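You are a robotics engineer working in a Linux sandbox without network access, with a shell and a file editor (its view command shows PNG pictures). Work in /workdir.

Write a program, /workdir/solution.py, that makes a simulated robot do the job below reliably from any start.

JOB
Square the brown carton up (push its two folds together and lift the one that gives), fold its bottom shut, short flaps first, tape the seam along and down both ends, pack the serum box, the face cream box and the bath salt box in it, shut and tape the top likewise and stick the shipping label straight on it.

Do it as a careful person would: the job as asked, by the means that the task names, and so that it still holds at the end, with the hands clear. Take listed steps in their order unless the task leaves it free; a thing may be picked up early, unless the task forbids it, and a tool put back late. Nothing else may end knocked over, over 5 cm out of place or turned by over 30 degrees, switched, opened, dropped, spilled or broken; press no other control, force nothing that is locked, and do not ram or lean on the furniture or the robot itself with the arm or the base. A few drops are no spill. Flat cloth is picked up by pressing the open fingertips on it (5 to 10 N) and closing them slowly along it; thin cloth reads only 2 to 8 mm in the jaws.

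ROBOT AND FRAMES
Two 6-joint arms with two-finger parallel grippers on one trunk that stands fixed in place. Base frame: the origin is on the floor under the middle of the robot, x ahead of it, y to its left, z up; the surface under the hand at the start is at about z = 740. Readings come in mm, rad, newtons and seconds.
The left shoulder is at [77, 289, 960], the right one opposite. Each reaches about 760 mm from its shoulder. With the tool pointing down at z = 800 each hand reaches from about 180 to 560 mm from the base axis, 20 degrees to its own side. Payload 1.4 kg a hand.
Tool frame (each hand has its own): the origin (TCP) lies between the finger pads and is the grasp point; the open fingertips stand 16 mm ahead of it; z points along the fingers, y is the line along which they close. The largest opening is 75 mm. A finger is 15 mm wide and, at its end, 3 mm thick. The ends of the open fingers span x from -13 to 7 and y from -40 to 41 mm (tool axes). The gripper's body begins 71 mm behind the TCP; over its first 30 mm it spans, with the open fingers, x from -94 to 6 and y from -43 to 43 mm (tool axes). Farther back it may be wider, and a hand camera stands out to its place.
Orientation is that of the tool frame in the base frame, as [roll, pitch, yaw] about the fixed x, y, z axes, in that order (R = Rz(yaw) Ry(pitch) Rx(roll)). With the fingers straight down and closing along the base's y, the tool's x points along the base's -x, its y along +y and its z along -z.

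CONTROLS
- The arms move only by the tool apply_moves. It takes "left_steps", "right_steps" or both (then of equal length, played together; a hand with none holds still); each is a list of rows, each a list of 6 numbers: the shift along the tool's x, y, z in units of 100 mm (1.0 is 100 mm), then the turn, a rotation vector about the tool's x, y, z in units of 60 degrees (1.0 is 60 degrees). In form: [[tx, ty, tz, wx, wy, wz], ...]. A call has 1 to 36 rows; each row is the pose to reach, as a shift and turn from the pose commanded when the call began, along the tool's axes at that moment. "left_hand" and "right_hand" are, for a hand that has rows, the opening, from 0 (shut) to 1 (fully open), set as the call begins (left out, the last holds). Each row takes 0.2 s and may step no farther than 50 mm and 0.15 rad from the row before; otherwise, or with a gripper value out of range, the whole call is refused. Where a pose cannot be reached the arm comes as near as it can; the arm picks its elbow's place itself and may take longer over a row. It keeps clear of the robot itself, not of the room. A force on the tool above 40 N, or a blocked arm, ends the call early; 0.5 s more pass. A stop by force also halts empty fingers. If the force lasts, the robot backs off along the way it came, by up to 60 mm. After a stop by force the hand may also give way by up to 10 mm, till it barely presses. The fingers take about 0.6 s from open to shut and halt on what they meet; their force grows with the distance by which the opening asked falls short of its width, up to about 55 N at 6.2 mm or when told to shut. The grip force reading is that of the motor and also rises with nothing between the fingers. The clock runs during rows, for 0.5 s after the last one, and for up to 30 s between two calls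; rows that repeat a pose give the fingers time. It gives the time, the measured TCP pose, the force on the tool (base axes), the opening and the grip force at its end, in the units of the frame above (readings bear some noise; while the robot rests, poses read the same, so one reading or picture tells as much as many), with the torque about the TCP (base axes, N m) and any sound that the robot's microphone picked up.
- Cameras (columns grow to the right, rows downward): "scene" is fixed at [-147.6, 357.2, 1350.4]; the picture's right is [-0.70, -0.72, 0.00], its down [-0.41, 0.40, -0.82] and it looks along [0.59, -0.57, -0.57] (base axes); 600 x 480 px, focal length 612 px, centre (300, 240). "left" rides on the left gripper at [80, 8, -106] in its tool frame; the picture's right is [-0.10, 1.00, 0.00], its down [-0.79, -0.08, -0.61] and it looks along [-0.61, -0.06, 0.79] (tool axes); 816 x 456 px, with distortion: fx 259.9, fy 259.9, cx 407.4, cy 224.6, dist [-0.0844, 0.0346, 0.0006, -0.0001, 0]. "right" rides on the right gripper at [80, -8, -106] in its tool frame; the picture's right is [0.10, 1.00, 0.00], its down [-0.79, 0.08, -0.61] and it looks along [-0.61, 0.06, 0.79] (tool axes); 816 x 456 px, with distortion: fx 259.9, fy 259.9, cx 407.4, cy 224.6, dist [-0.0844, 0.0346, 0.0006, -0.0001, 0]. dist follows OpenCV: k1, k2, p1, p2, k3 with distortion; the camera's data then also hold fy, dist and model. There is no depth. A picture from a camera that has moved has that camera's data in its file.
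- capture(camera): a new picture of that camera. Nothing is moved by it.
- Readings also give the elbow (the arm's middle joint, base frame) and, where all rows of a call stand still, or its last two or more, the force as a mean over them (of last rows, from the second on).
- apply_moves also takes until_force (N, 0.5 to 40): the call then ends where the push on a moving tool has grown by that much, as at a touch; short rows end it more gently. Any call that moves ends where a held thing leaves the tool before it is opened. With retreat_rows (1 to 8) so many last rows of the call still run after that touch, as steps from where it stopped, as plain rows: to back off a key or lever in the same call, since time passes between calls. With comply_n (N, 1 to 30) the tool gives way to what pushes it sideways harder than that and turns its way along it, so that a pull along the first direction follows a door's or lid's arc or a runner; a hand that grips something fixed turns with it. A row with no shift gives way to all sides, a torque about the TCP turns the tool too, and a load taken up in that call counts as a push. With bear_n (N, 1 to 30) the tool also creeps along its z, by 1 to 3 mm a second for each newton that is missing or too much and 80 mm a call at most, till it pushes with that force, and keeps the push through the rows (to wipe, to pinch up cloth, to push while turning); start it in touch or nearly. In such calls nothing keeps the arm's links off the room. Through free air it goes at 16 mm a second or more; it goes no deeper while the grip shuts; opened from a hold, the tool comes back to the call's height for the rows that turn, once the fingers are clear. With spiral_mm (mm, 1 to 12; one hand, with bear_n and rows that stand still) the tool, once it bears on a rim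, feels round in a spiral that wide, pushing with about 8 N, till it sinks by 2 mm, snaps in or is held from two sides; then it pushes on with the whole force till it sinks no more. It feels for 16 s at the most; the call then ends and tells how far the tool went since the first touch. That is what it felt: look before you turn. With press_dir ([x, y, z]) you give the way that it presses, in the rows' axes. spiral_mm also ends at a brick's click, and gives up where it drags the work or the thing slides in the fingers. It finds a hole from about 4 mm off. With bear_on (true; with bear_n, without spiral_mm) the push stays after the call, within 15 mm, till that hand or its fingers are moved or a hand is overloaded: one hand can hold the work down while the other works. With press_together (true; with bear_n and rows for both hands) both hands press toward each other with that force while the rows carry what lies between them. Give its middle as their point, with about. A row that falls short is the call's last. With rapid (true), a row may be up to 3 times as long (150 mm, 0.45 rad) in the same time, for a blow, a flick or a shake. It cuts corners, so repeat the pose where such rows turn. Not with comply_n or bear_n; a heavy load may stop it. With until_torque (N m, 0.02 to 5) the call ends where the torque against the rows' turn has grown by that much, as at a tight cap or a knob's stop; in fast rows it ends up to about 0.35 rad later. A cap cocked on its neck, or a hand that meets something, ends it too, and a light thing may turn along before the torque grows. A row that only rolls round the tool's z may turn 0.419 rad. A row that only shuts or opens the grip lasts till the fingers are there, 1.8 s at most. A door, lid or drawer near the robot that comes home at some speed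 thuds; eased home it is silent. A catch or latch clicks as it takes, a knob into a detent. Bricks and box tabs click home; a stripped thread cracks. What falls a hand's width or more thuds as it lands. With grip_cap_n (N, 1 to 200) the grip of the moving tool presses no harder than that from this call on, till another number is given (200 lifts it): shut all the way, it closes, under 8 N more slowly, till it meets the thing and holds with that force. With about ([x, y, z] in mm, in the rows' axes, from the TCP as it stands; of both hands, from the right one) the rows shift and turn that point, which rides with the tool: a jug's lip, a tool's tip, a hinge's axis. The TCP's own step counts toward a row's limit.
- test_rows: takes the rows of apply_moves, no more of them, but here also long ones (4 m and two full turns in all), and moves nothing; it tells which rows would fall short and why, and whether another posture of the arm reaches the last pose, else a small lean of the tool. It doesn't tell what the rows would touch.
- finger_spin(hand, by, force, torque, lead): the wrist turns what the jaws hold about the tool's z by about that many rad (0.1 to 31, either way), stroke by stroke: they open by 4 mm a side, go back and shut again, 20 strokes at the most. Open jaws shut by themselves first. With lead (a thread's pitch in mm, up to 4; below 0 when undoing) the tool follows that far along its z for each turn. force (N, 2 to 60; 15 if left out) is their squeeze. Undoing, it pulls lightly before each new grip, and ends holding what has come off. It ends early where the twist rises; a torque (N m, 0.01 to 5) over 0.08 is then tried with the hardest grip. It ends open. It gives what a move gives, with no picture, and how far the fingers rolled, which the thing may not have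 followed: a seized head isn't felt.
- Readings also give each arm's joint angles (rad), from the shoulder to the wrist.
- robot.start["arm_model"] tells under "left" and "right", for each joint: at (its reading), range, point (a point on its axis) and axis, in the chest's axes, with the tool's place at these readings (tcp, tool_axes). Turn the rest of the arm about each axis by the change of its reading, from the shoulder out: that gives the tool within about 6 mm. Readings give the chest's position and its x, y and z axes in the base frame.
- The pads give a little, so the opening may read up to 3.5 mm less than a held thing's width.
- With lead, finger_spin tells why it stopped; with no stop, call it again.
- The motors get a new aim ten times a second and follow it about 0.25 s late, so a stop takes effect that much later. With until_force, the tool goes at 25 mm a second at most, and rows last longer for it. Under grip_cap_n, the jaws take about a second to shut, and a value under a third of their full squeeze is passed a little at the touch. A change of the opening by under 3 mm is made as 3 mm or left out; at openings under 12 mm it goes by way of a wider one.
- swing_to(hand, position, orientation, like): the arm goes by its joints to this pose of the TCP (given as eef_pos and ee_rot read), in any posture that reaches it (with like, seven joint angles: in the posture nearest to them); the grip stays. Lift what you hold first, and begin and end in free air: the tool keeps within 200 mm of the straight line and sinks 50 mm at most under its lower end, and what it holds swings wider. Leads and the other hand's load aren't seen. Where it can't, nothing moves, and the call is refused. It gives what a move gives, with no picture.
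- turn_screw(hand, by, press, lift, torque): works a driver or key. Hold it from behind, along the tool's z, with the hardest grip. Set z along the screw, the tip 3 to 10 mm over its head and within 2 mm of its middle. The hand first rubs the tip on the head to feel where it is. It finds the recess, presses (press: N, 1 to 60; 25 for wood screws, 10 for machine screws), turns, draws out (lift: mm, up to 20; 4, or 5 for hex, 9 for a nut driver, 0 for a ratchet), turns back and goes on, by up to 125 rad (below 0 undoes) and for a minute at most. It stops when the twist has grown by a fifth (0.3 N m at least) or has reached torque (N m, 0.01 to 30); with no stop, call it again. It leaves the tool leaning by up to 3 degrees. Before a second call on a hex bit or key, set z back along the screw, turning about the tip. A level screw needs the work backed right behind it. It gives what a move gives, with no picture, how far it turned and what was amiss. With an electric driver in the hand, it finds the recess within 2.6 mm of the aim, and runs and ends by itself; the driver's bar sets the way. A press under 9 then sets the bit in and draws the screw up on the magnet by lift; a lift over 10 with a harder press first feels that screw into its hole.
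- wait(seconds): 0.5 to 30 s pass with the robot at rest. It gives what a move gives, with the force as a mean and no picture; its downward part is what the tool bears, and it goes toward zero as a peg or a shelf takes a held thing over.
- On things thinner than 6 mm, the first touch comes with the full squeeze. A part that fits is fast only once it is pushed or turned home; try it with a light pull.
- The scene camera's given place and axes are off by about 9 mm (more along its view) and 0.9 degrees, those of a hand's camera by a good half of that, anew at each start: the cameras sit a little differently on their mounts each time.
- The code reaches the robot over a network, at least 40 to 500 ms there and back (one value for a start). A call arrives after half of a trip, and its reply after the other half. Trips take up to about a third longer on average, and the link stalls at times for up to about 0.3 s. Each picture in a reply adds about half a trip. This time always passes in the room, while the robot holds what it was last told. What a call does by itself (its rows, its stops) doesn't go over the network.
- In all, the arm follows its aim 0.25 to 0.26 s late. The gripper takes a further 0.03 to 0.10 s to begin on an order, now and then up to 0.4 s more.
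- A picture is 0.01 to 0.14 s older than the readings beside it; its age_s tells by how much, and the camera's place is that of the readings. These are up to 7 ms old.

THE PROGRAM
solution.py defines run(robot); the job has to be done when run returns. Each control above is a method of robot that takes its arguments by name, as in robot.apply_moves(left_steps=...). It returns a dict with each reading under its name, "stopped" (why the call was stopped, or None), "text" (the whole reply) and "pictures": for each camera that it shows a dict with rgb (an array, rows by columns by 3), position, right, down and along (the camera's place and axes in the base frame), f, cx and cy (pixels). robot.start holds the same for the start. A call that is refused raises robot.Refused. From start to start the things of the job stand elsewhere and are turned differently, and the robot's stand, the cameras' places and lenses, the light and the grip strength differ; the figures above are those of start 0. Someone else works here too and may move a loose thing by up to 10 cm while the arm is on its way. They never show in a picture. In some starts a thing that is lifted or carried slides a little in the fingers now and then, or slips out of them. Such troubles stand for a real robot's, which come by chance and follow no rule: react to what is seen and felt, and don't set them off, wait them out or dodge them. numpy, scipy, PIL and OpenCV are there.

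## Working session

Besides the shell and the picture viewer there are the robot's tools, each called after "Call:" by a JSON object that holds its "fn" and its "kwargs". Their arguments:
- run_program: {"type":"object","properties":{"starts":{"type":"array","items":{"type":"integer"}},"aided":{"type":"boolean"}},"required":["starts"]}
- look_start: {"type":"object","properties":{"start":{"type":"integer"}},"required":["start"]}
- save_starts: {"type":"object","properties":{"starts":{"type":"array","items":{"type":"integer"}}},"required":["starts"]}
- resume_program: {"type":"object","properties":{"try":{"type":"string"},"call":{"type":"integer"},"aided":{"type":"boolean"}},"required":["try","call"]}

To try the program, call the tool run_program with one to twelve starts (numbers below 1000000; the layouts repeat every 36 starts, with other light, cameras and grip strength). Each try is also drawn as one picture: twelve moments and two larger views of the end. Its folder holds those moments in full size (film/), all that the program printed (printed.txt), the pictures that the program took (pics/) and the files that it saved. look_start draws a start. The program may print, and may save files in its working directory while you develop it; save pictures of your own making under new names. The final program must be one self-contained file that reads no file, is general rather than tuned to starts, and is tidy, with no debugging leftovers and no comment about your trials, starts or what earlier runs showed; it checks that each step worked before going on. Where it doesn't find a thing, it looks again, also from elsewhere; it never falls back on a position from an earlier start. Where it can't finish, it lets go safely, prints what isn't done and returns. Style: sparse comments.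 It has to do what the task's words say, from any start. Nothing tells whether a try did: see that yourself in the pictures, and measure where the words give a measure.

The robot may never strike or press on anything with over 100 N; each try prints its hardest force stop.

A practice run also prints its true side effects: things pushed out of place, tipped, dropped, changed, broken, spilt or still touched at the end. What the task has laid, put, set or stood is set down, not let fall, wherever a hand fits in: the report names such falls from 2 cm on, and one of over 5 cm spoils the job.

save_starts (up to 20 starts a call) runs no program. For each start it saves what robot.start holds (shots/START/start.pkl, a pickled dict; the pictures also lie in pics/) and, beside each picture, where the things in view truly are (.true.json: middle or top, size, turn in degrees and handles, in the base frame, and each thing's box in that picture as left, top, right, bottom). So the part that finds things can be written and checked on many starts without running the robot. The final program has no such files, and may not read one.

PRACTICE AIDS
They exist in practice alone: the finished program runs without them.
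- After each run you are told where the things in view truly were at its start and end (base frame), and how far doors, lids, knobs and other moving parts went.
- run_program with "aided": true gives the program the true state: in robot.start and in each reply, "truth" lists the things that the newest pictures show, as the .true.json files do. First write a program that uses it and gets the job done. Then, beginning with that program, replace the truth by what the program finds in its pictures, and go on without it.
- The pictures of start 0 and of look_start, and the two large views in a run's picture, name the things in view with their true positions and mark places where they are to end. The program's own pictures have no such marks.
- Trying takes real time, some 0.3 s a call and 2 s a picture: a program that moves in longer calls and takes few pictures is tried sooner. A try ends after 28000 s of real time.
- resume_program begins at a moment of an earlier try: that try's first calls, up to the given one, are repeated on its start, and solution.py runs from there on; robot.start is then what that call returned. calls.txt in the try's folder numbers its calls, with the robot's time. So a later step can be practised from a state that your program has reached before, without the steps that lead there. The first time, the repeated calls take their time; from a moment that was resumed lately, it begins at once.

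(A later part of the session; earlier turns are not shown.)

Call:
{"fn": "run_program", "kwargs": {"starts": [168,169,170,171,172,173,174,175,176,177,178,179], "aided": false}}

```text
start 168: the program ran to its end; ended at 1050 s after 438 calls; force stops 0; side effects: none; picture: runs/108_start168/film.png
truly, at the start (base frame, mm): brown carton middle [385.0, -160.0, 742.0], turned -90.0 degrees; serum box middle [263.0, 178.0, 759.0], turned -81.0 degrees; brown carton inside top [340.0, -160.0, 818.0], turned -90.0 degrees; face cream box middle [370.0, 185.0, 760.0], turned -90.0 degrees; bath salt box middle [361.0, 86.0, 756.0], turned -147.0 degrees; shipping label middle [499.0, 110.0, 815.0], turned -90.0 degrees; brown carton front bottom flap middle [296.0, -160.0, 742.0], turned to 0.0 degrees (shut 90.0, open 0.0); brown carton left bottom flap middle [300.0, -125.0, 748.0], turned to 0.0 degrees (shut 90.0, open 0.0); brown carton left wall middle [385.0, -125.0, 748.0], turned to 2.0 degrees (shut 90.0, open 0.0); brown carton back bottom flap middle [296.0, -310.0, 751.0], turned to 0.0 degrees (shut 90.0, open 0.0); brown carton back wall middle [385.0, -310.0, 751.0], turned to 178.0 degrees (shut 90.0, open 0.0); brown carton left top flap middle [470.0, -125.0, 748.0], turned to 0.0 degrees (shut 90.0, open 0.0); brown carton front top flap middle [474.0, -160.0, 742.0], turned to 0.0 degrees (shut 90.0, open 0.0); brown carton right bottom flap middle [300.0, -345.0, 744.0], turned to -0.0 degrees (shut 90.0, open 0.0); brown carton right wall middle [385.0, -345.0, 744.0], turned to 2.0 degrees (shut 90.0, open 0.0); brown carton back top flap middle [474.0, -310.0, 751.0], turned to 0.0 degrees (shut 90.0, open 0.0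)
truly, at the end (base frame, mm): brown carton middle [527.0, -214.0, 792.0], turned -49.0 degrees; shipping label middle [499.0, -240.0, 845.0], turned -140.0 degrees; brown carton back top flap middle [445.0, -295.0, 843.0], turned to 90.2 degrees (shut 90.0, open 0.0); brown carton back wall middle [416.0, -320.0, 792.0], turned to 92.6 degrees (shut 90.0, open 0.0); brown carton left top flap middle [424.0, -210.0, 839.0], turned to 90.4 degrees (shut 90.0, open 0.0); brown carton right top flap middle [519.0, -323.0, 839.0], turned to 90.0 degrees (shut 90.0, open 0.0); brown carton front top flap middle [498.0, -239.0, 843.0], turned to 90.3 degrees (shut 90.0, open 0.0); brown carton left wall middle [398.0, -183.0, 792.0], turned to 87.4 degrees (shut 90.0, open 0.0); red tape gun middle [392.0, -570.0, 769.0], turned -2.0 degrees; brown carton right wall middle [545.0, -351.0, 792.0], turned to 87.4 degrees (shut 90.0, open 0.0); pink pyjama shorts middle [621.0, 334.0, 781.0], its own corners (two of the hem, then the upper outer ends) [[577.0, 349.0, 745.0], [585.0, 238.0, 746.0], [698.0, 234.0, 745.0], [720.0, 363.0, 747.0]], the middle of its top edge [649.0, 268.0, 745.0], 17% lying open; washing basket middle [625.0, 314.0, 780.0], turned -90.0 degrees; label feeder middle [525.0, 110.0, 777.0], turned -90.0 degrees; face oil bottle middle [600.0, 555.0, 777.0], turned -90.0 degrees; wrapped face soap middle [595.0, 640.0, 759.0], turned -90.0 degrees
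truly, parts that move: brown carton front bottom flap turns from 90 (shut) to 0 (open) degrees: 0 at the start, -12 to 90.3 on the way, 90 at the end; brown carton left bottom flap turns from 90 (shut) to 0 (open) degrees: 0 at the start, 0 to 156.3 on the way, 89.7 at the end; brown carton left wall turns from 90 (shut) to 0 (open) degrees: 2 at the start, 2 to 135 on the way, 87.4 at the end; brown carton back bottom flap turns from 90 (shut) to 0 (open) degrees: 0 at the start, -21.6 to 90.3 on the way, 90 at the end; brown carton back wall turns from 90 (shut) to 0 (open) degrees: 178 at the start, 45 to 178 on the way, 92.6 at the end; brown carton left top flap turns from 90 (shut) to 0 (open) degrees: 0 at the start, -14.2 to 161.6 on the way, 90.4 at the end; brown carton front top flap turns from 90 (shut) to 0 (open) degrees: 0 at the start, -19.7 to 90.3 on the way, 90.3 at the end; brown carton right bottom flap turns from 90 (shut) to 0 (open) degrees: -0 at the start, -0 to 160.6 on the way, 89.7 at the end
breaking off: the tape does not take
breaking off: the tape does not take
done

start 169: the program ran to its end; ended at 1117 s after 410 calls; force stops 0; side effects: none; picture: runs/108_start169/film.png
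truly, at the start (base frame, mm): brown carton middle [414.0, -263.0, 742.0], turned -73.0 degrees; serum box middle [268.0, 76.0, 759.0], turned -173.0 degrees; brown carton inside top [371.0, -276.0, 818.0], turned -73.0 degrees; face cream box middle [393.0, 80.0, 760.0], turned -90.0 degrees; bath salt box middle [369.0, -71.0, 756.0], turned -120.0 degrees; shipping label middle [535.0, -25.0, 815.0], turned -77.0 degrees; brown carton left bottom flap middle [322.0, -254.0, 748.0], turned to 0.0 degrees (shut 90.0, open 0.0); brown carton front bottom flap middle [329.0, -289.0, 742.0], turned to 0.0 degrees (shut 90.0, open 0.0); brown carton left wall middle [404.0, -230.0, 748.0], turned to 2.0 degrees (shut 90.0, open 0.0); brown carton back bottom flap middle [373.0, -432.0, 751.0], turned to 0.0 degrees (shut 90.0, open 0.0); brown carton left top flap middle [485.0, -205.0, 748.0], turned to 0.0 degrees (shut 90.0, open 0.0); brown carton back wall middle [458.0, -407.0, 751.0], turned to 178.0 degrees (shut 90.0, open 0.0); brown carton front top flap middle [499.0, -237.0, 742.0], turned to 0.0 degrees (shut 90.0, open 0.0); face oil bottle middle [600.0, 455.0, 777.0], turned -90.0 degrees; brown carton back top flap middle [542.0, -381.0, 751.0], turned to 0.0 degrees (shut 90.0, open 0.0); wrapped face soap middle [595.0, 540.0, 759.0], turned -90.0 degrees
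truly, at the end (base frame, mm): brown carton middle [537.0, -214.0, 792.0], turned -49.0 degrees; shipping label middle [510.0, -246.0, 845.0], turned -140.0 degrees; brown carton back top flap middle [455.0, -295.0, 843.0], turned to 90.2 degrees (shut 90.0, open 0.0); brown carton back wall middle [426.0, -321.0, 792.0], turned to 92.5 degrees (shut 90.0, open 0.0); brown carton left top flap middle [434.0, -211.0, 839.0], turned to 90.0 degrees (shut 90.0, open 0.0); brown carton right top flap middle [529.0, -324.0, 839.0], turned to 90.0 degrees (shut 90.0, open 0.0); brown carton front top flap middle [508.0, -240.0, 843.0], turned to 90.3 degrees (shut 90.0, open 0.0); brown carton left wall middle [408.0, -184.0, 792.0], turned to 87.5 degrees (shut 90.0, open 0.0); brown carton right wall middle [555.0, -352.0, 792.0], turned to 87.5 degrees (shut 90.0, open 0.0); red tape gun middle [428.0, -627.0, 769.0], turned 16.0 degrees; face oil bottle middle [600.0, 455.0, 777.0], turned -90.0 degrees; pink pyjama shorts middle [621.0, 234.0, 781.0], its own corners (two of the hem, then the upper outer ends) [[577.0, 249.0, 745.0], [585.0, 138.0, 746.0], [698.0, 134.0, 745.0], [720.0, 263.0, 747.0]], the middle of its top edge [649.0, 168.0, 745.0], 17% lying open; wrapped face soap middle [595.0, 540.0, 759.0], turned -90.0 degrees; washing basket middle [625.0, 214.0, 780.0], turned -90.0 degrees; balm stick middle [600.0, 620.0, 767.0], turned -90.0 degrees
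truly, parts that move: brown carton left bottom flap turns from 90 (shut) to 0 (open) degrees: 0 at the start, 0 to 159.5 on the way, 89.7 at the end; brown carton front bottom flap turns from 90 (shut) to 0 (open) degrees: 0 at the start, -11.9 to 90.3 on the way, 90 at the end; brown carton left wall turns from 90 (shut) to 0 (open) degrees: 2 at the start, 2 to 135 on the way, 87.5 at the end; brown carton back bottom flap turns from 90 (shut) to 0 (open) degrees: 0 at the start, -19.1 to 90.3 on the way, 90 at the end; brown carton left top flap turns from 90 (shut) to 0 (open) degrees: 0 at the start, -13.8 to 158.5 on the way, 90 at the end; brown carton back wall turns from 90 (shut) to 0 (open) degrees: 178 at the start, 45 to 178 on the way, 92.5 at the end; brown carton front top flap turns from 90 (shut) to 0 (open) degrees: 0 at the start, -15.3 to 90.3 on the way, 90.3 at the end; brown carton back top flap turns from 90 (shut) to 0 (open) degrees: 0 at the start, -15.5 to 90.3 on the way, 90.2 at the end
breaking off: the face cream box is not in the hand
done

start 170: the program ran to its end; ended at 534 s after 231 calls; force stops 0; side effects: carton back is still touched; picture: runs/108_start170/film.png
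truly, at the start (base frame, mm): brown carton middle [494.0, -244.0, 742.0], turned -115.0 degrees; serum box middle [356.0, 18.0, 759.0], turned -82.0 degrees; brown carton inside top [454.0, -225.0, 818.0], turned -115.0 degrees; face cream box middle [460.0, 133.0, 760.0], turned -89.0 degrees; bath salt box middle [448.0, -8.0, 756.0], turned -114.0 degrees; shipping label middle [639.0, -12.0, 815.0], turned -82.0 degrees; brown carton back bottom flap middle [350.0, -342.0, 751.0], turned to 0.0 degrees (shut 90.0, open 0.0); brown carton right bottom flap middle [339.0, -376.0, 744.0], turned to -0.0 degrees (shut 90.0, open 0.0); brown carton back wall middle [431.0, -380.0, 751.0], turned to 178.0 degrees (shut 90.0, open 0.0); brown carton front bottom flap middle [414.0, -207.0, 742.0], turned to 0.0 degrees (shut 90.0, open 0.0); brown carton left bottom flap middle [432.0, -176.0, 748.0], turned to 0.0 degrees (shut 90.0, open 0.0); brown carton left wall middle [509.0, -213.0, 748.0], turned to 2.0 degrees (shut 90.0, open 0.0); brown carton back top flap middle [511.0, -418.0, 751.0], turned to 0.0 degrees (shut 90.0, open 0.0); brown carton front top flap middle [575.0, -282.0, 742.0], turned to 0.0 degrees (shut 90.0, open 0.0); brown carton left top flap middle [586.0, -249.0, 748.0], turned to 0.0 degrees (shut 90.0, open 0.0); red tape gun middle [549.0, -557.0, 769.0], turned 13.0 degrees
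truly, at the end (base frame, mm): brown carton middle [343.0, -263.0, 872.0], turned 3.0 degrees; serum box middle [353.0, 48.0, 759.0], turned 32.0 degrees; brown carton inside top [282.0, -200.0, 857.0], turned 3.0 degrees; face cream box middle [460.0, 133.0, 760.0], turned -89.0 degrees; shipping label middle [639.0, -12.0, 815.0], turned -82.0 degrees; brown carton left top flap middle [223.0, -327.0, 954.0], turned to -0.7 degrees (shut 90.0, open 0.0); brown carton front top flap middle [321.0, -349.0, 865.0], turned to 0.0 degrees (shut 90.0, open 0.0); brown carton left wall middle [244.0, -245.0, 960.0], turned to 87.6 degrees (shut 90.0, open 0.0); brown carton left bottom flap middle [266.0, -199.0, 926.0], turned to 89.9 degrees (shut 90.0, open 0.0); brown carton front bottom flap middle [319.0, -205.0, 867.0], turned to 90.2 degrees (shut 90.0, open 0.0); brown carton back top flap middle [179.0, -310.0, 825.0], turned to 1.2 degrees (shut 90.0, open 0.0); brown carton back wall middle [200.0, -224.0, 831.0], turned to 92.4 degrees (shut 90.0, open 0.0); brown carton back bottom flap middle [248.0, -185.0, 843.0], turned to 90.2 degrees (shut 90.0, open 0.0); brown carton right top flap middle [277.0, -324.0, 737.0], turned to 0.2 degrees (shut 90.0, open 0.0); red tape gun middle [535.0, -553.0, 769.0], turned 12.0 degrees
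truly, parts that move: brown carton back bottom flap turns from 90 (shut) to 0 (open) degrees: 0 at the start, -29 to 90.3 on the way, 90.2 at the end; brown carton right bottom flap turns from 90 (shut) to 0 (open) degrees: -0 at the start, -0 to 164.5 on the way, 89.9 at the end; brown carton back wall turns from 90 (shut) to 0 (open) degrees: 178 at the start, 45 to 178 on the way, 92.4 at the end; brown carton front bottom flap turns from 90 (shut) to 0 (open) degrees: 0 at the start, -11.9 to 90.3 on the way, 90.2 at the end; brown carton left bottom flap turns from 90 (shut) to 0 (open) degrees: 0 at the start, 0 to 159.8 on the way, 89.9 at the end; brown carton left wall turns from 90 (shut) to 0 (open) degrees: 2 at the start, 2 to 135 on the way, 87.6 at the end; brown carton back top flap turns from 90 (shut) to 0 (open) degrees: 0 at the start, 0 to 2.6 on the way, 1.2 at the end; brown carton front top flap turns from 90 (shut) to 0 (open) degrees: 0 at the start, -16.2 to 12.6 on the way, 0 at the end
turning it upright failed: the carton is not to be seen
not done: turning it upright, packing the boxes, folding its top shut, taping its top, sticking the label on

start 171: the program ran to its end; ended at 906 s after 392 calls; force stops 0; side effects: none; picture: runs/108_start171/film.png
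truly, at the start (base frame, mm): brown carton middle [469.0, -106.0, 742.0], turned -90.0 degrees; serum box middle [328.0, 179.0, 759.0], turned -54.0 degrees; brown carton inside top [424.0, -106.0, 818.0], turned -90.0 degrees; face cream box middle [437.0, 242.0, 760.0], turned -108.0 degrees; bath salt box middle [455.0, 95.0, 756.0], turned 104.0 degrees; shipping label middle [554.0, 171.0, 815.0], turned -85.0 degrees; brown carton front bottom flap middle [380.0, -106.0, 742.0], turned to 0.0 degrees (shut 90.0, open 0.0); brown carton left bottom flap middle [384.0, -71.0, 748.0], turned to 0.0 degrees (shut 90.0, open 0.0); brown carton back bottom flap middle [380.0, -256.0, 751.0], turned to 0.0 degrees (shut 90.0, open 0.0); brown carton left wall middle [469.0, -71.0, 748.0], turned to 2.0 degrees (shut 90.0, open 0.0); brown carton back wall middle [469.0, -256.0, 751.0], turned to 178.0 degrees (shut 90.0, open 0.0); brown carton left top flap middle [554.0, -71.0, 748.0], turned to 0.0 degrees (shut 90.0, open 0.0); brown carton front top flap middle [558.0, -106.0, 742.0], turned to 0.0 degrees (shut 90.0, open 0.0); brown carton back top flap middle [558.0, -256.0, 751.0], turned to 0.0 degrees (shut 90.0, open 0.0); face oil bottle middle [650.0, 605.0, 777.0], turned -90.0 degrees; wrapped face soap middle [645.0, 690.0, 759.0], turned -90.0 degrees
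truly, at the end (base frame, mm): brown carton middle [541.0, -184.0, 792.0], turned -46.0 degrees; shipping label middle [516.0, -213.0, 845.0], turned -137.0 degrees; brown carton back top flap middle [461.0, -268.0, 843.0], turned to 90.2 degrees (shut 90.0, open 0.0); brown carton back wall middle [434.0, -295.0, 792.0], turned to 92.4 degrees (shut 90.0, open 0.0); brown carton left top flap middle [437.0, -185.0, 839.0], turned to 90.0 degrees (shut 90.0, open 0.0); brown carton right top flap middle [537.0, -294.0, 839.0], turned to 90.0 degrees (shut 90.0, open 0.0); brown carton front top flap middle [513.0, -211.0, 843.0], turned to 90.3 degrees (shut 90.0, open 0.0); red tape gun middle [489.0, -440.0, 769.0], turned -13.0 degrees; brown carton left wall middle [410.0, -159.0, 792.0], turned to 87.6 degrees (shut 90.0, open 0.0); brown carton right wall middle [565.0, -320.0, 792.0], turned to 87.6 degrees (shut 90.0, open 0.0); label feeder middle [580.0, 173.0, 777.0], turned -85.0 degrees; pink pyjama shorts middle [671.0, 384.0, 781.0], its own corners (two of the hem, then the upper outer ends) [[627.0, 399.0, 745.0], [635.0, 288.0, 746.0], [748.0, 284.0, 745.0], [770.0, 413.0, 747.0]], the middle of its top edge [699.0, 318.0, 745.0], 17% lying open; washing basket middle [675.0, 364.0, 780.0], turned -90.0 degrees
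truly, parts that move: brown carton front bottom flap turns from 90 (shut) to 0 (open) degrees: 0 at the start, -12.4 to 90.5 on the way, 90 at the end; brown carton left bottom flap turns from 90 (shut) to 0 (open) degrees: 0 at the start, 0 to 161.2 on the way, 89.7 at the end; brown carton back bottom flap turns from 90 (shut) to 0 (open) degrees: 0 at the start, -27.6 to 90.5 on the way, 90 at the end; brown carton left wall turns from 90 (shut) to 0 (open) degrees: 2 at the start, 2 to 135 on the way, 87.6 at the end; brown carton back wall turns from 90 (shut) to 0 (open) degrees: 178 at the start, 45 to 178 on the way, 92.4 at the end; brown carton left top flap turns from 90 (shut) to 0 (open) degrees: 0 at the start, -14 to 158.3 on the way, 90 at the end; brown carton front top flap turns from 90 (shut) to 0 (open) degrees: 0 at the start, -16.2 to 90.3 on the way, 90.3 at the end; brown carton back top flap turns from 90 (shut) to 0 (open) degrees: 0 at the start, -13.6 to 90.3 on the way, 90.2 at the end
done

start 172: the program ran to its end; ended at 952 s after 401 calls; force stops 0; side effects: none; picture: runs/108_start172/film.png
truly, at the start (base frame, mm): brown carton middle [388.0, -72.0, 742.0], turned -105.0 degrees; serum box middle [269.0, 183.0, 759.0], turned 70.0 degrees; brown carton inside top [345.0, -60.0, 818.0], turned -105.0 degrees; face cream box middle [407.0, 244.0, 760.0], turned -90.0 degrees; bath salt box middle [397.0, 119.0, 756.0], turned -161.0 degrees; shipping label middle [523.0, 165.0, 815.0], turned -94.0 degrees; brown carton front bottom flap middle [302.0, -49.0, 742.0], turned to 0.0 degrees (shut 90.0, open 0.0); brown carton back bottom flap middle [264.0, -194.0, 751.0], turned to 0.0 degrees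 (shut 90.0, open 0.0); brown carton left bottom flap middle [315.0, -16.0, 748.0], turned to 0.0 degrees (shut 90.0, open 0.0); brown carton back wall middle [350.0, -217.0, 751.0], turned to 178.0 degrees (shut 90.0, open 0.0); brown carton left wall middle [397.0, -38.0, 748.0], turned to 2.0 degrees (shut 90.0, open 0.0); brown carton right bottom flap middle [259.0, -229.0, 744.0], turned to -0.0 degrees (shut 90.0, open 0.0); brown carton right wall middle [341.0, -251.0, 744.0], turned to 2.0 degrees (shut 90.0, open 0.0); label feeder middle [548.0, 163.0, 777.0], turned -94.0 degrees; brown carton front top flap middle [474.0, -95.0, 742.0], turned to 0.0 degrees (shut 90.0, open 0.0); brown carton back top flap middle [435.0, -240.0, 751.0], turned to 0.0 degrees (shut 90.0, open 0.0)
truly, at the end (base frame, mm): brown carton middle [530.0, -203.0, 792.0], turned -50.0 degrees; shipping label middle [504.0, -229.0, 845.0], turned -141.0 degrees; brown carton back top flap middle [445.0, -281.0, 843.0], turned to 90.2 degrees (shut 90.0, open 0.0); brown carton back wall middle [416.0, -306.0, 792.0], turned to 91.9 degrees (shut 90.0, open 0.0); brown carton left top flap middle [426.0, -197.0, 839.0], turned to 90.0 degrees (shut 90.0, open 0.0); brown carton right top flap middle [519.0, -311.0, 839.0], turned to 90.0 degrees (shut 90.0, open 0.0); brown carton front top flap middle [501.0, -227.0, 843.0], turned to 90.3 degrees (shut 90.0, open 0.0); red tape gun middle [418.0, -508.0, 769.0], turned -26.0 degrees; brown carton left wall middle [400.0, -169.0, 792.0], turned to 88.1 degrees (shut 90.0, open 0.0); brown carton right wall middle [545.0, -340.0, 792.0], turned to 88.1 degrees (shut 90.0, open 0.0); pink pyjama shorts middle [621.0, 384.0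, 781.0], its own corners (two of the hem, then the upper outer ends) [[577.0, 399.0, 745.0], [585.0, 288.0, 746.0], [698.0, 284.0, 745.0], [720.0, 413.0, 747.0]], the middle of its top edge [649.0, 318.0, 745.0], 17% lying open; label feeder middle [548.0, 163.0, 777.0], turned -93.0 degrees; washing basket middle [625.0, 364.0, 780.0], turned -90.0 degrees; face oil bottle middle [600.0, 605.0, 777.0], turned -90.0 degrees
truly, parts that move: brown carton front bottom flap turns from 90 (shut) to 0 (open) degrees: 0 at the start, -12.7 to 90.5 on the way, 90 at the end; brown carton back bottom flap turns from 90 (shut) to 0 (open) degrees: 0 at the start, -30.7 to 90.5 on the way, 90 at the end; brown carton left bottom flap turns from 90 (shut) to 0 (open) degrees: 0 at the start, 0 to 162 on the way, 89.7 at the end; brown carton back wall turns from 90 (shut) to 0 (open) degrees: 178 at the start, 45 to 178 on the way, 91.9 at the end; brown carton left wall turns from 90 (shut) to 0 (open) degrees: 2 at the start, 2 to 135 on the way, 88.1 at the end; brown carton right bottom flap turns from 90 (shut) to 0 (open) degrees: -0 at the start, -0 to 162.9 on the way, 89.7 at the end; brown carton right wall turns from 90 (shut) to 0 (open) degrees: 2 at the start, 2 to 135 on the way, 88.1 at the end; brown carton front top flap turns from 90 (shut) to 0 (open) degrees: 0 at the start, -22.1 to 90.3 on the way, 90.3 at the end
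breaking off: stopped in row 8 (right hand): the held thing left the tool; the commanded pose is now the measured one
done

start 173: the program ran to its end; ended at 936 s after 447 calls; force stops 0; side effects: none; picture: runs/108_start173/film.png
truly, at the start (base frame, mm): brown carton middle [424.0, -235.0, 742.0], turned -103.0 degrees; serum box middle [252.0, 80.0, 759.0], turned -102.0 degrees; brown carton inside top [381.0, -225.0, 818.0], turned -103.0 degrees; face cream box middle [345.0, 141.0, 760.0], turned -85.0 degrees; bath salt box middle [397.0, 18.0, 756.0], turned -70.0 degrees; shipping label middle [500.0, 3.0, 815.0], turned -75.0 degrees; brown carton front bottom flap middle [338.0, -215.0, 742.0], turned to 0.0 degrees (shut 90.0, open 0.0); brown carton left bottom flap middle [350.0, -181.0, 748.0], turned to 0.0 degrees (shut 90.0, open 0.0); brown carton back bottom flap middle [304.0, -361.0, 751.0], turned to 0.0 degrees (shut 90.0, open 0.0); brown carton left wall middle [432.0, -200.0, 748.0], turned to 2.0 degrees (shut 90.0, open 0.0); brown carton back wall middle [390.0, -381.0, 751.0], turned to 178.0 degrees (shut 90.0, open 0.0); brown carton right bottom flap middle [300.0, -396.0, 744.0], turned to -0.0 degrees (shut 90.0, open 0.0); brown carton right wall middle [382.0, -415.0, 744.0], turned to 2.0 degrees (shut 90.0, open 0.0); brown carton left top flap middle [515.0, -220.0, 748.0], turned to 0.0 degrees (shut 90.0, open 0.0); brown carton front top flap middle [511.0, -255.0, 742.0], turned to 0.0 degrees (shut 90.0, open 0.0); brown carton back top flap middle [477.0, -401.0, 751.0], turned to 0.0 degrees (shut 90.0, open 0.0)
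truly, at the end (base frame, mm): brown carton middle [520.0, -218.0, 792.0], turned -51.0 degrees; shipping label middle [496.0, -243.0, 845.0], turned -141.0 degrees; brown carton back top flap middle [435.0, -296.0, 843.0], turned to 90.3 degrees (shut 90.0, open 0.0); brown carton back wall middle [405.0, -320.0, 792.0], turned to 92.6 degrees (shut 90.0, open 0.0); brown carton left top flap middle [417.0, -211.0, 839.0], turned to 90.4 degrees (shut 90.0, open 0.0); brown carton right top flap middle [508.0, -327.0, 834.0], turned to 97.9 degrees (shut 90.0, open 0.0); brown carton front top flap middle [491.0, -242.0, 843.0], turned to 90.3 degrees (shut 90.0, open 0.0); brown carton back bottom flap middle [435.0, -296.0, 742.0], turned to 90.0 degrees (shut 90.0, open 0.0); brown carton left wall middle [392.0, -183.0, 792.0], turned to 87.4 degrees (shut 90.0, open 0.0); brown carton right wall middle [533.0, -356.0, 792.0], turned to 87.4 degrees (shut 90.0, open 0.0); red tape gun middle [365.0, -595.0, 769.0], turned 3.0 degrees; face oil bottle middle [600.0, 505.0, 777.0], turned -90.0 degrees; pink pyjama shorts middle [621.0, 284.0, 781.0], its own corners (two of the hem, then the upper outer ends) [[577.0, 299.0, 745.0], [585.0, 188.0, 746.0], [698.0, 184.0, 745.0], [720.0, 313.0, 747.0]], the middle of its top edge [649.0, 218.0, 745.0], 17% lying open; washing basket middle [625.0, 264.0, 780.0], turned -90.0 degrees; wrapped face soap middle [595.0, 590.0, 759.0], turned -90.0 degrees
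truly, parts that move: brown carton front bottom flap turns from 90 (shut) to 0 (open) degrees: 0 at the start, -12.1 to 90.5 on the way, 90 at the end; brown carton left bottom flap turns from 90 (shut) to 0 (open) degrees: 0 at the start, 0 to 161.3 on the way, 89.7 at the end; brown carton back bottom flap turns from 90 (shut) to 0 (open) degrees: 0 at the start, -31.1 to 90.4 on the way, 90 at the end; brown carton left wall turns from 90 (shut) to 0 (open) degrees: 2 at the start, 2 to 135 on the way, 87.4 at the end; brown carton back wall turns from 90 (shut) to 0 (open) degrees: 178 at the start, 45 to 178 on the way, 92.6 at the end; brown carton right bottom flap turns from 90 (shut) to 0 (open) degrees: -0 at the start, -0 to 160.3 on the way, 89.7 at the end; brown carton right wall turns from 90 (shut) to 0 (open) degrees: 2 at the start, 2 to 135 on the way, 87.4 at the end; brown carton left top flap turns from 90 (shut) to 0 (open) degrees: 0 at the start, -13.7 to 158.2 on the way, 90.4 at the end
starting over: the bath salt box had to be slid
breaking off: stopped in row 1 (right hand): the held thing left the tool; the commanded pose is now the measured one
starting over: the bath salt box has moved
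breaking off: stopped in row 2 (left hand): the held thing left the tool; the commanded pose is now the measured one
done

start 174: the program ran to its end; ended at 977 s after 404 calls; force stops 1, the hardest at 40 N; side effects: none; picture: runs/108_start174/film.png
truly, at the start (base frame, mm): brown carton middle [394.0, -6.0, 742.0], turned -91.0 degrees; serum box middle [321.0, 291.0, 759.0], turned 89.0 degrees; brown carton inside top [350.0, -5.0, 818.0], turned -91.0 degrees; face cream box middle [415.0, 295.0, 760.0], turned -89.0 degrees; bath salt box middle [412.0, 183.0, 756.0], turned 152.0 degrees; shipping label middle [576.0, 180.0, 815.0], turned -110.0 degrees; brown carton front bottom flap middle [305.0, -4.0, 742.0], turned to 0.0 degrees (shut 90.0, open 0.0); brown carton left bottom flap middle [310.0, 31.0, 748.0], turned to 0.0 degrees (shut 90.0, open 0.0); brown carton back bottom flap middle [302.0, -154.0, 751.0], turned to 0.0 degrees (shut 90.0, open 0.0); brown carton right bottom flap middle [305.0, -189.0, 744.0], turned to -0.0 degrees (shut 90.0, open 0.0); brown carton left wall middle [395.0, 29.0, 748.0], turned to 2.0 degrees (shut 90.0, open 0.0); brown carton back wall middle [391.0, -156.0, 751.0], turned to 178.0 degrees (shut 90.0, open 0.0); brown carton right wall middle [390.0, -191.0, 744.0], turned to 2.0 degrees (shut 90.0, open 0.0); brown carton left top flap middle [480.0, 27.0, 748.0], turned to 0.0 degrees (shut 90.0, open 0.0); brown carton front top flap middle [483.0, -8.0, 742.0], turned to 0.0 degrees (shut 90.0, open 0.0); brown carton back top flap middle [480.0, -158.0, 751.0], turned to 0.0 degrees (shut 90.0, open 0.0)
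truly, at the end (base frame, mm): brown carton middle [537.0, -160.0, 792.0], turned -46.0 degrees; shipping label middle [508.0, -186.0, 845.0], turned -137.0 degrees; brown carton back top flap middle [458.0, -243.0, 843.0], turned to 90.2 degrees (shut 90.0, open 0.0); brown carton back wall middle [430.0, -269.0, 792.0], turned to 92.2 degrees (shut 90.0, open 0.0); brown carton left top flap middle [434.0, -160.0, 838.0], turned to 91.2 degrees (shut 90.0, open 0.0); brown carton right top flap middle [534.0, -269.0, 839.0], turned to 90.3 degrees (shut 90.0, open 0.0); red tape gun middle [493.0, -477.0, 769.0], turned 18.0 degrees; brown carton front top flap middle [510.0, -186.0, 843.0], turned to 90.3 degrees (shut 90.0, open 0.0); brown carton left wall middle [407.0, -134.0, 792.0], turned to 87.8 degrees (shut 90.0, open 0.0); brown carton right wall middle [561.0, -295.0, 792.0], turned to 87.8 degrees (shut 90.0, open 0.0); label feeder middle [600.0, 171.0, 777.0], turned -110.0 degrees; pink pyjama shorts middle [671.0, 434.0, 781.0], its own corners (two of the hem, then the upper outer ends) [[627.0, 449.0, 745.0], [635.0, 338.0, 746.0], [748.0, 334.0, 745.0], [770.0, 463.0, 747.0]], the middle of its top edge [699.0, 368.0, 745.0], 17% lying open; washing basket middle [675.0, 414.0, 780.0], turned -90.0 degrees
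truly, parts that move: brown carton front bottom flap turns from 90 (shut) to 0 (open) degrees: 0 at the start, -11.8 to 90.3 on the way, 90 at the end; brown carton left bottom flap turns from 90 (shut) to 0 (open) degrees: 0 at the start, 0 to 160.6 on the way, 89.7 at the end; brown carton back bottom flap turns from 90 (shut) to 0 (open) degrees: 0 at the start, -16.1 to 90.3 on the way, 90 at the end; brown carton right bottom flap turns from 90 (shut) to 0 (open) degrees: -0 at the start, -0 to 162.6 on the way, 89.7 at the end; brown carton left wall turns from 90 (shut) to 0 (open) degrees: 2 at the start, 2 to 135 on the way, 87.8 at the end; brown carton back wall turns from 90 (shut) to 0 (open) degrees: 178 at the start, 45 to 178 on the way, 92.2 at the end; brown carton right wall turns from 90 (shut) to 0 (open) degrees: 2 at the start, 2 to 135 on the way, 87.8 at the end; brown carton left top flap turns from 90 (shut) to 0 (open) degrees: 0 at the start, -13.9 to 164.8 on the way, 91.2 at the end
breaking off: stopped in row 5 (left hand): the force on the tool passed its limit at 40 N (the readings are from after the stop); the commanded pose is now the measured one
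done

start 175: the program ran to its end; ended at 972 s after 429 calls; force stops 0; side effects: none; picture: runs/108_start175/film.png
truly, at the start (base frame, mm): brown carton middle [485.0, -210.0, 742.0], turned -90.0 degrees; serum box middle [363.0, 26.0, 759.0], turned -145.0 degrees; brown carton inside top [440.0, -210.0, 818.0], turned -90.0 degrees; face cream box middle [470.0, 135.0, 760.0], turned -90.0 degrees; bath salt box middle [494.0, -34.0, 756.0], turned 78.0 degrees; shipping label middle [599.0, 60.0, 815.0], turned -90.0 degrees; brown carton front bottom flap middle [396.0, -210.0, 742.0], turned to 0.0 degrees (shut 90.0, open 0.0); brown carton left bottom flap middle [400.0, -175.0, 748.0], turned to 0.0 degrees (shut 90.0, open 0.0); brown carton back bottom flap middle [396.0, -360.0, 751.0], turned to 0.0 degrees (shut 90.0, open 0.0); brown carton right bottom flap middle [400.0, -395.0, 744.0], turned to -0.0 degrees (shut 90.0, open 0.0); brown carton left wall middle [485.0, -175.0, 748.0], turned to 2.0 degrees (shut 90.0, open 0.0); brown carton back wall middle [485.0, -360.0, 751.0], turned to 178.0 degrees (shut 90.0, open 0.0); brown carton right wall middle [485.0, -395.0, 744.0], turned to 2.0 degrees (shut 90.0, open 0.0); label feeder middle [625.0, 60.0, 777.0], turned -90.0 degrees; brown carton left top flap middle [570.0, -175.0, 748.0], turned to 0.0 degrees (shut 90.0, open 0.0); brown carton front top flap middle [574.0, -210.0, 742.0], turned to 0.0 degrees (shut 90.0, open 0.0)
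truly, at the end (base frame, mm): brown carton middle [559.0, -175.0, 792.0], turned -45.0 degrees; shipping label middle [534.0, -205.0, 845.0], turned -135.0 degrees; brown carton back top flap middle [479.0, -258.0, 843.0], turned to 90.3 degrees (shut 90.0, open 0.0); brown carton back wall middle [452.0, -285.0, 792.0], turned to 91.2 degrees (shut 90.0, open 0.0); brown carton left top flap middle [454.0, -178.0, 839.0], turned to 89.9 degrees (shut 90.0, open 0.0); brown carton right top flap middle [557.0, -283.0, 839.0], turned to 89.9 degrees (shut 90.0, open 0.0); brown carton front top flap middle [532.0, -202.0, 843.0], turned to 90.2 degrees (shut 90.0, open 0.0); brown carton left wall middle [426.0, -151.0, 792.0], turned to 88.8 degrees (shut 90.0, open 0.0); brown carton right wall middle [585.0, -309.0, 792.0], turned to 88.8 degrees (shut 90.0, open 0.0); red tape gun middle [489.0, -623.0, 769.0], turned 2.0 degrees
truly, parts that move: brown carton front bottom flap turns from 90 (shut) to 0 (open) degrees: 0 at the start, -13.6 to 90.3 on the way, 90 at the end; brown carton left bottom flap turns from 90 (shut) to 0 (open) degrees: 0 at the start, 0 to 158.8 on the way, 89.7 at the end; brown carton back bottom flap turns from 90 (shut) to 0 (open) degrees: 0 at the start, -20 to 90.3 on the way, 90 at the end; brown carton right bottom flap turns from 90 (shut) to 0 (open) degrees: -0 at the start, -0 to 159.3 on the way, 89.7 at the end; brown carton left wall turns from 90 (shut) to 0 (open) degrees: 2 at the start, 2 to 135 on the way, 88.8 at the end; brown carton back wall turns from 90 (shut) to 0 (open) degrees: 178 at the start, 45 to 178 on the way, 91.2 at the end; brown carton right wall turns from 90 (shut) to 0 (open) degrees: 2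 at the start, 2 to 135 on the way, 88.8 at the end; brown carton left top flap turns from 90 (shut) to 0 (open) degrees: 0 at the start, -14.7 to 161.5 on the way, 89.9 at the end
starting over: the bath salt box has moved
breaking off: stopped in row 5 (right hand): the held thing left the tool; the commanded pose is now the measured one
done

start 176: the program ran to its end; ended at 1008 s after 443 calls; force stops 0; side effects: none; picture: runs/108_start176/film.png
truly, at the start (base frame, mm): brown carton middle [552.0, -100.0, 742.0], turned -108.0 degrees; serum box middle [446.0, 137.0, 759.0], turned -79.0 degrees; brown carton inside top [510.0, -87.0, 818.0], turned -108.0 degrees; face cream box middle [520.0, 235.0, 760.0], turned -90.0 degrees; bath salt box middle [552.0, 143.0, 756.0], turned -25.0 degrees; shipping label middle [649.0, 160.0, 815.0], turned -90.0 degrees; brown carton back bottom flap middle [422.0, -216.0, 751.0], turned to 0.0 degrees (shut 90.0, open 0.0); brown carton right bottom flap middle [415.0, -251.0, 744.0], turned to -0.0 degrees (shut 90.0, open 0.0); brown carton front bottom flap middle [468.0, -73.0, 742.0], turned to 0.0 degrees (shut 90.0, open 0.0); brown carton left bottom flap middle [482.0, -41.0, 748.0], turned to 0.0 degrees (shut 90.0, open 0.0); brown carton back wall middle [506.0, -243.0, 751.0], turned to 178.0 degrees (shut 90.0, open 0.0); brown carton left wall middle [563.0, -67.0, 748.0], turned to 2.0 degrees (shut 90.0, open 0.0); brown carton back top flap middle [591.0, -270.0, 751.0], turned to 0.0 degrees (shut 90.0, open 0.0); brown carton front top flap middle [637.0, -127.0, 742.0], turned to 0.0 degrees (shut 90.0, open 0.0); brown carton left top flap middle [644.0,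 -93.0, 748.0], turned to 0.0 degrees (shut 90.0, open 0.0)
truly, at the end (base frame, mm): brown carton middle [540.0, -147.0, 792.0], turned -45.0 degrees; shipping label middle [514.0, -181.0, 845.0], turned -136.0 degrees; brown carton back top flap middle [464.0, -234.0, 843.0], turned to 90.2 degrees (shut 90.0, open 0.0); brown carton back wall middle [437.0, -261.0, 792.0], turned to 92.6 degrees (shut 90.0, open 0.0); brown carton left top flap middle [437.0, -151.0, 839.0], turned to 90.0 degrees (shut 90.0, open 0.0); brown carton right top flap middle [540.0, -257.0, 839.0], turned to 90.0 degrees (shut 90.0, open 0.0); brown carton front top flap middle [513.0, -174.0, 843.0], turned to 90.3 degrees (shut 90.0, open 0.0); brown carton left wall middle [409.0, -125.0, 792.0], turned to 87.4 degrees (shut 90.0, open 0.0); brown carton right wall middle [568.0, -282.0, 792.0], turned to 87.4 degrees (shut 90.0, open 0.0); red tape gun middle [542.0, -524.0, 769.0], turned 1.0 degrees
truly, parts that move: brown carton back bottom flap turns from 90 (shut) to 0 (open) degrees: 0 at the start, -13 to 90.3 on the way, 90 at the end; brown carton right bottom flap turns from 90 (shut) to 0 (open) degrees: -0 at the start, -0.1 to 164.1 on the way, 89.8 at the end; brown carton front bottom flap turns from 90 (shut) to 0 (open) degrees: 0 at the start, -12.3 to 90.3 on the way, 90 at the end; brown carton left bottom flap turns from 90 (shut) to 0 (open) degrees: 0 at the start, 0 to 161.3 on the way, 89.7 at the end; brown carton back wall turns from 90 (shut) to 0 (open) degrees: 178 at the start, 45 to 178 on the way, 92.6 at the end; brown carton left wall turns from 90 (shut) to 0 (open) degrees: 2 at the start, 2 to 135 on the way, 87.4 at the end; brown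 carton back top flap turns from 90 (shut) to 0 (open) degrees: 0 at the start, -13.9 to 90.3 on the way, 90.2 at the end; brown carton front top flap turns from 90 (shut) to 0 (open) degrees: 0 at the start, -21.5 to 90.3 on the way, 90.3 at the end
starting over: the face cream box has moved
starting over: the face cream box has moved
done

start 177: the program ran to its end; ended at 985 s after 442 calls; force stops 0; side effects: none; picture: runs/108_start177/film.png
truly, at the start (base frame, mm): brown carton middle [509.0, -225.0, 742.0], turned -91.0 degrees; serum box middle [397.0, 84.0, 759.0], turned -86.0 degrees; brown carton inside top [464.0, -224.0, 818.0], turned -91.0 degrees; face cream box middle [478.0, 129.0, 760.0], turned -97.0 degrees; bath salt box middle [499.0, -6.0, 756.0], turned -122.0 degrees; shipping label middle [676.0, 68.0, 815.0], turned -94.0 degrees; brown carton left bottom flap middle [425.0, -188.0, 748.0], turned to 0.0 degrees (shut 90.0, open 0.0); brown carton front bottom flap middle [420.0, -223.0, 742.0], turned to 0.0 degrees (shut 90.0, open 0.0); brown carton left wall middle [510.0, -190.0, 748.0], turned to 2.0 degrees (shut 90.0, open 0.0); brown carton back bottom flap middle [418.0, -373.0, 751.0], turned to 0.0 degrees (shut 90.0, open 0.0); brown carton back wall middle [507.0, -375.0, 751.0], turned to 178.0 degrees (shut 90.0, open 0.0); brown carton left top flap middle [594.0, -191.0, 748.0], turned to 0.0 degrees (shut 90.0, open 0.0); brown carton front top flap middle [598.0, -226.0, 742.0], turned to 0.0 degrees (shut 90.0, open 0.0)
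truly, at the end (base frame, mm): brown carton middle [541.0, -163.0, 792.0], turned -44.0 degrees; shipping label middle [514.0, -193.0, 845.0], turned -135.0 degrees; brown carton back top flap middle [461.0, -247.0, 843.0], turned to 90.5 degrees (shut 90.0, open 0.0); brown carton back wall middle [435.0, -274.0, 792.0], turned to 90.5 degrees (shut 90.0, open 0.0); brown carton left top flap middle [435.0, -167.0, 837.0], turned to 93.7 degrees (shut 90.0, open 0.0); brown carton right top flap middle [541.0, -270.0, 836.0], turned to 94.4 degrees (shut 90.0, open 0.0); brown carton front top flap middle [514.0, -190.0, 843.0], turned to 90.5 degrees (shut 90.0, open 0.0); brown carton left wall middle [408.0, -141.0, 792.0], turned to 89.5 degrees (shut 90.0, open 0.0); brown carton right wall middle [568.0, -297.0, 792.0], turned to 89.5 degrees (shut 90.0, open 0.0); red tape gun middle [562.0, -610.0, 769.0], turned -11.0 degrees
truly, parts that move: brown carton left bottom flap turns from 90 (shut) to 0 (open) degrees: 0 at the start, 0 to 161.5 on the way, 89.7 at the end; brown carton front bottom flap turns from 90 (shut) to 0 (open) degrees: 0 at the start, -13.1 to 90.3 on the way, 90 at the end; brown carton left wall turns from 90 (shut) to 0 (open) degrees: 2 at the start, 2 to 135 on the way, 89.5 at the end; brown carton back bottom flap turns from 90 (shut) to 0 (open) degrees: 0 at the start, -21.3 to 90.3 on the way, 90 at the end; brown carton back wall turns from 90 (shut) to 0 (open) degrees: 178 at the start, 45 to 178 on the way, 90.5 at the end; brown carton left top flap turns from 90 (shut) to 0 (open) degrees: 0 at the start, -13.8 to 159.8 on the way, 93.7 at the end; brown carton front top flap turns from 90 (shut) to 0 (open) degrees: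 0 at the start, -15.2 to 90.5 on the way, 90.5 at the end; brown carton back top flap turns from 90 (shut) to 0 (open) degrees: 0 at the start, -12.1 to 90.6 on the way, 90.5 at the end
breaking off: stopped in row 1 (left hand): the held thing left the tool; the commanded pose is now the measured one
breaking off: stopped in row 1 (right hand): the held thing left the tool; the commanded pose is now the measured one
breaking off: stopped in row 1 (right hand): the held thing left the tool; the commanded pose is now the measured one
done

start 178: the program ran to its end; ended at 838 s after 370 calls; force stops 0; side effects: none; picture: runs/108_start178/film.png
truly, at the start (base frame, mm): brown carton middle [477.0, -255.0, 742.0], turned -77.0 degrees; serum box middle [320.0, 11.0, 759.0], turned -139.0 degrees; brown carton inside top [434.0, -265.0, 818.0], turned -77.0 degrees; face cream box middle [454.0, 130.0, 760.0], turned -91.0 degrees; bath salt box middle [443.0, -23.0, 756.0], turned -94.0 degrees; shipping label middle [560.0, 19.0, 815.0], turned -107.0 degrees; brown carton left bottom flap middle [387.0, -240.0, 748.0], turned to 0.0 degrees (shut 90.0, open 0.0); brown carton front bottom flap middle [391.0, -275.0, 742.0], turned to 0.0 degrees (shut 90.0, open 0.0); brown carton left wall middle [470.0, -221.0, 748.0], turned to 2.0 degrees (shut 90.0, open 0.0); brown carton back bottom flap middle [424.0, -421.0, 751.0], turned to 0.0 degrees (shut 90.0, open 0.0); brown carton left top flap middle [552.0, -202.0, 748.0], turned to 0.0 degrees (shut 90.0, open 0.0); brown carton front top flap middle [564.0, -235.0, 742.0], turned to 0.0 degrees (shut 90.0, open 0.0); brown carton back wall middle [510.0, -401.0, 751.0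], turned to 178.0 degrees (shut 90.0, open 0.0); brown carton back top flap middle [597.0, -382.0, 751.0], turned to 0.0 degrees (shut 90.0, open 0.0); face oil bottle middle [650.0, 505.0, 777.0], turned -90.0 degrees; pink pyjama shorts middle [671.0, 284.0, 781.0], its own corners (two of the hem, then the upper outer ends) [[627.0, 299.0, 745.0], [635.0, 188.0, 746.0], [748.0, 184.0, 745.0], [770.0, 313.0, 747.0]], the middle of its top edge [699.0, 218.0, 745.0], 17% lying open
truly, at the end (base frame, mm): brown carton middle [560.0, -179.0, 792.0], turned -46.0 degrees; shipping label middle [535.0, -210.0, 845.0], turned -138.0 degrees; brown carton back top flap middle [482.0, -264.0, 843.0], turned to 90.3 degrees (shut 90.0, open 0.0); brown carton back wall middle [454.0, -290.0, 792.0], turned to 92.5 degrees (shut 90.0, open 0.0); brown carton left top flap middle [457.0, -181.0, 839.0], turned to 90.5 degrees (shut 90.0, open 0.0); brown carton right top flap middle [557.0, -289.0, 839.0], turned to 90.3 degrees (shut 90.0, open 0.0); brown carton front top flap middle [533.0, -206.0, 843.0], turned to 90.2 degrees (shut 90.0, open 0.0); brown carton left wall middle [429.0, -155.0, 792.0], turned to 87.5 degrees (shut 90.0, open 0.0); brown carton right wall middle [585.0, -315.0, 792.0], turned to 87.5 degrees (shut 90.0, open 0.0); red tape gun middle [451.0, -634.0, 769.0], turned -27.0 degrees; face oil bottle middle [650.0, 505.0, 777.0], turned -90.0 degrees; pink pyjama shorts middle [671.0, 284.0, 781.0], its own corners (two of the hem, then the upper outer ends) [[627.0, 299.0, 745.0], [635.0, 188.0, 746.0], [748.0, 184.0, 745.0], [770.0, 313.0, 747.0]], the middle of its top edge [699.0, 218.0, 745.0], 17% lying open; washing basket middle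 [675.0, 264.0, 780.0], turned -90.0 degrees
truly, parts that move: brown carton left bottom flap turns from 90 (shut) to 0 (open) degrees: 0 at the start, 0 to 163.6 on the way, 89.7 at the end; brown carton front bottom flap turns from 90 (shut) to 0 (open) degrees: 0 at the start, -12.3 to 90.3 on the way, 90 at the end; brown carton left wall turns from 90 (shut) to 0 (open) degrees: 2 at the start, 2 to 135 on the way, 87.5 at the end; brown carton back bottom flap turns from 90 (shut) to 0 (open) degrees: 0 at the start, -26.8 to 90.3 on the way, 90 at the end; brown carton left top flap turns from 90 (shut) to 0 (open) degrees: 0 at the start, -15.9 to 163.1 on the way, 90.5 at the end; brown carton front top flap turns from 90 (shut) to 0 (open) degrees: 0 at the start, -17.7 to 90.3 on the way, 90.2 at the end; brown carton back wall turns from 90 (shut) to 0 (open) degrees: 178 at the start, 45 to 178 on the way, 92.5 at the end; brown carton back top flap turns from 90 (shut) to 0 (open) degrees: 0 at the start, -12.6 to 90.4 on the way, 90.3 at the end
done

start 179: the program ran to its end; ended at 951 s after 390 calls; force stops 0; side effects: none; picture: runs/108_start179/film.png
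truly, at the start (base frame, mm): brown carton middle [443.0, -223.0, 742.0], turned -82.0 degrees; serum box middle [348.0, 77.0, 759.0], turned -55.0 degrees; brown carton inside top [399.0, -230.0, 818.0], turned -82.0 degrees; face cream box middle [470.0, 135.0, 760.0], turned -90.0 degrees; bath salt box middle [495.0, -33.0, 756.0], turned -95.0 degrees; shipping label middle [599.0, 60.0, 815.0], turned -90.0 degrees; brown carton left bottom flap middle [354.0, -201.0, 748.0], turned to 0.0 degrees (shut 90.0, open 0.0); brown carton front bottom flap middle [355.0, -236.0, 742.0], turned to 0.0 degrees (shut 90.0, open 0.0); brown carton left wall middle [438.0, -189.0, 748.0], turned to 2.0 degrees (shut 90.0, open 0.0); brown carton back bottom flap middle [377.0, -384.0, 751.0], turned to 0.0 degrees (shut 90.0, open 0.0); brown carton back wall middle [465.0, -372.0, 751.0], turned to 178.0 degrees (shut 90.0, open 0.0); brown carton left top flap middle [522.0, -177.0, 748.0], turned to 0.0 degrees (shut 90.0, open 0.0); brown carton right bottom flap middle [386.0, -419.0, 744.0], turned to -0.0 degrees (shut 90.0, open 0.0); brown carton front top flap middle [531.0, -211.0, 742.0], turned to 0.0 degrees (shut 90.0, open 0.0); brown carton right wall middle [470.0, -407.0, 744.0], turned to 2.0 degrees (shut 90.0, open 0.0); brown carton back top flap middle [553.0, -359.0, 751.0], turned to 0.0 degrees (shut 90.0, open 0.0)
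truly, at the end (base frame, mm): brown carton middle [533.0, -149.0, 792.0], turned -45.0 degrees; shipping label middle [506.0, -179.0, 845.0], turned -135.0 degrees; brown carton back top flap middle [455.0, -234.0, 843.0], turned to 90.4 degrees (shut 90.0, open 0.0); brown carton back wall middle [429.0, -262.0, 792.0], turned to 91.9 degrees (shut 90.0, open 0.0); brown carton right top flap middle [533.0, -258.0, 835.0], turned to 96.0 degrees (shut 90.0, open 0.0); brown carton left top flap middle [429.0, -152.0, 835.0], turned to 96.0 degrees (shut 90.0, open 0.0); brown carton front top flap middle [506.0, -176.0, 843.0], turned to 90.5 degrees (shut 90.0, open 0.0); brown carton left wall middle [401.0, -127.0, 792.0], turned to 88.1 degrees (shut 90.0, open 0.0); brown carton right wall middle [560.0, -284.0, 792.0], turned to 88.1 degrees (shut 90.0, open 0.0); red tape gun middle [480.0, -621.0, 769.0], turned -1.0 degrees
truly, parts that move: brown carton left bottom flap turns from 90 (shut) to 0 (open) degrees: 0 at the start, 0 to 159.8 on the way, 89.7 at the end; brown carton front bottom flap turns from 90 (shut) to 0 (open) degrees: 0 at the start, -11.7 to 90.3 on the way, 90 at the end; brown carton left wall turns from 90 (shut) to 0 (open) degrees: 2 at the start, 2 to 135 on the way, 88.1 at the end; brown carton back bottom flap turns from 90 (shut) to 0 (open) degrees: 0 at the start, -27.3 to 90.4 on the way, 90 at the end; brown carton back wall turns from 90 (shut) to 0 (open) degrees: 178 at the start, 45 to 178 on the way, 91.9 at the end; brown carton left top flap turns from 90 (shut) to 0 (open) degrees: 0 at the start, -13.7 to 163.2 on the way, 96 at the end; brown carton right bottom flap turns from 90 (shut) to 0 (open) degrees: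 -0 at the start, -0 to 163.5 on the way, 89.7 at the end; brown carton front top flap turns from 90 (shut) to 0 (open) degrees: 0 at the start, -22 to 90.5 on the way, 90.5 at the end
done
```

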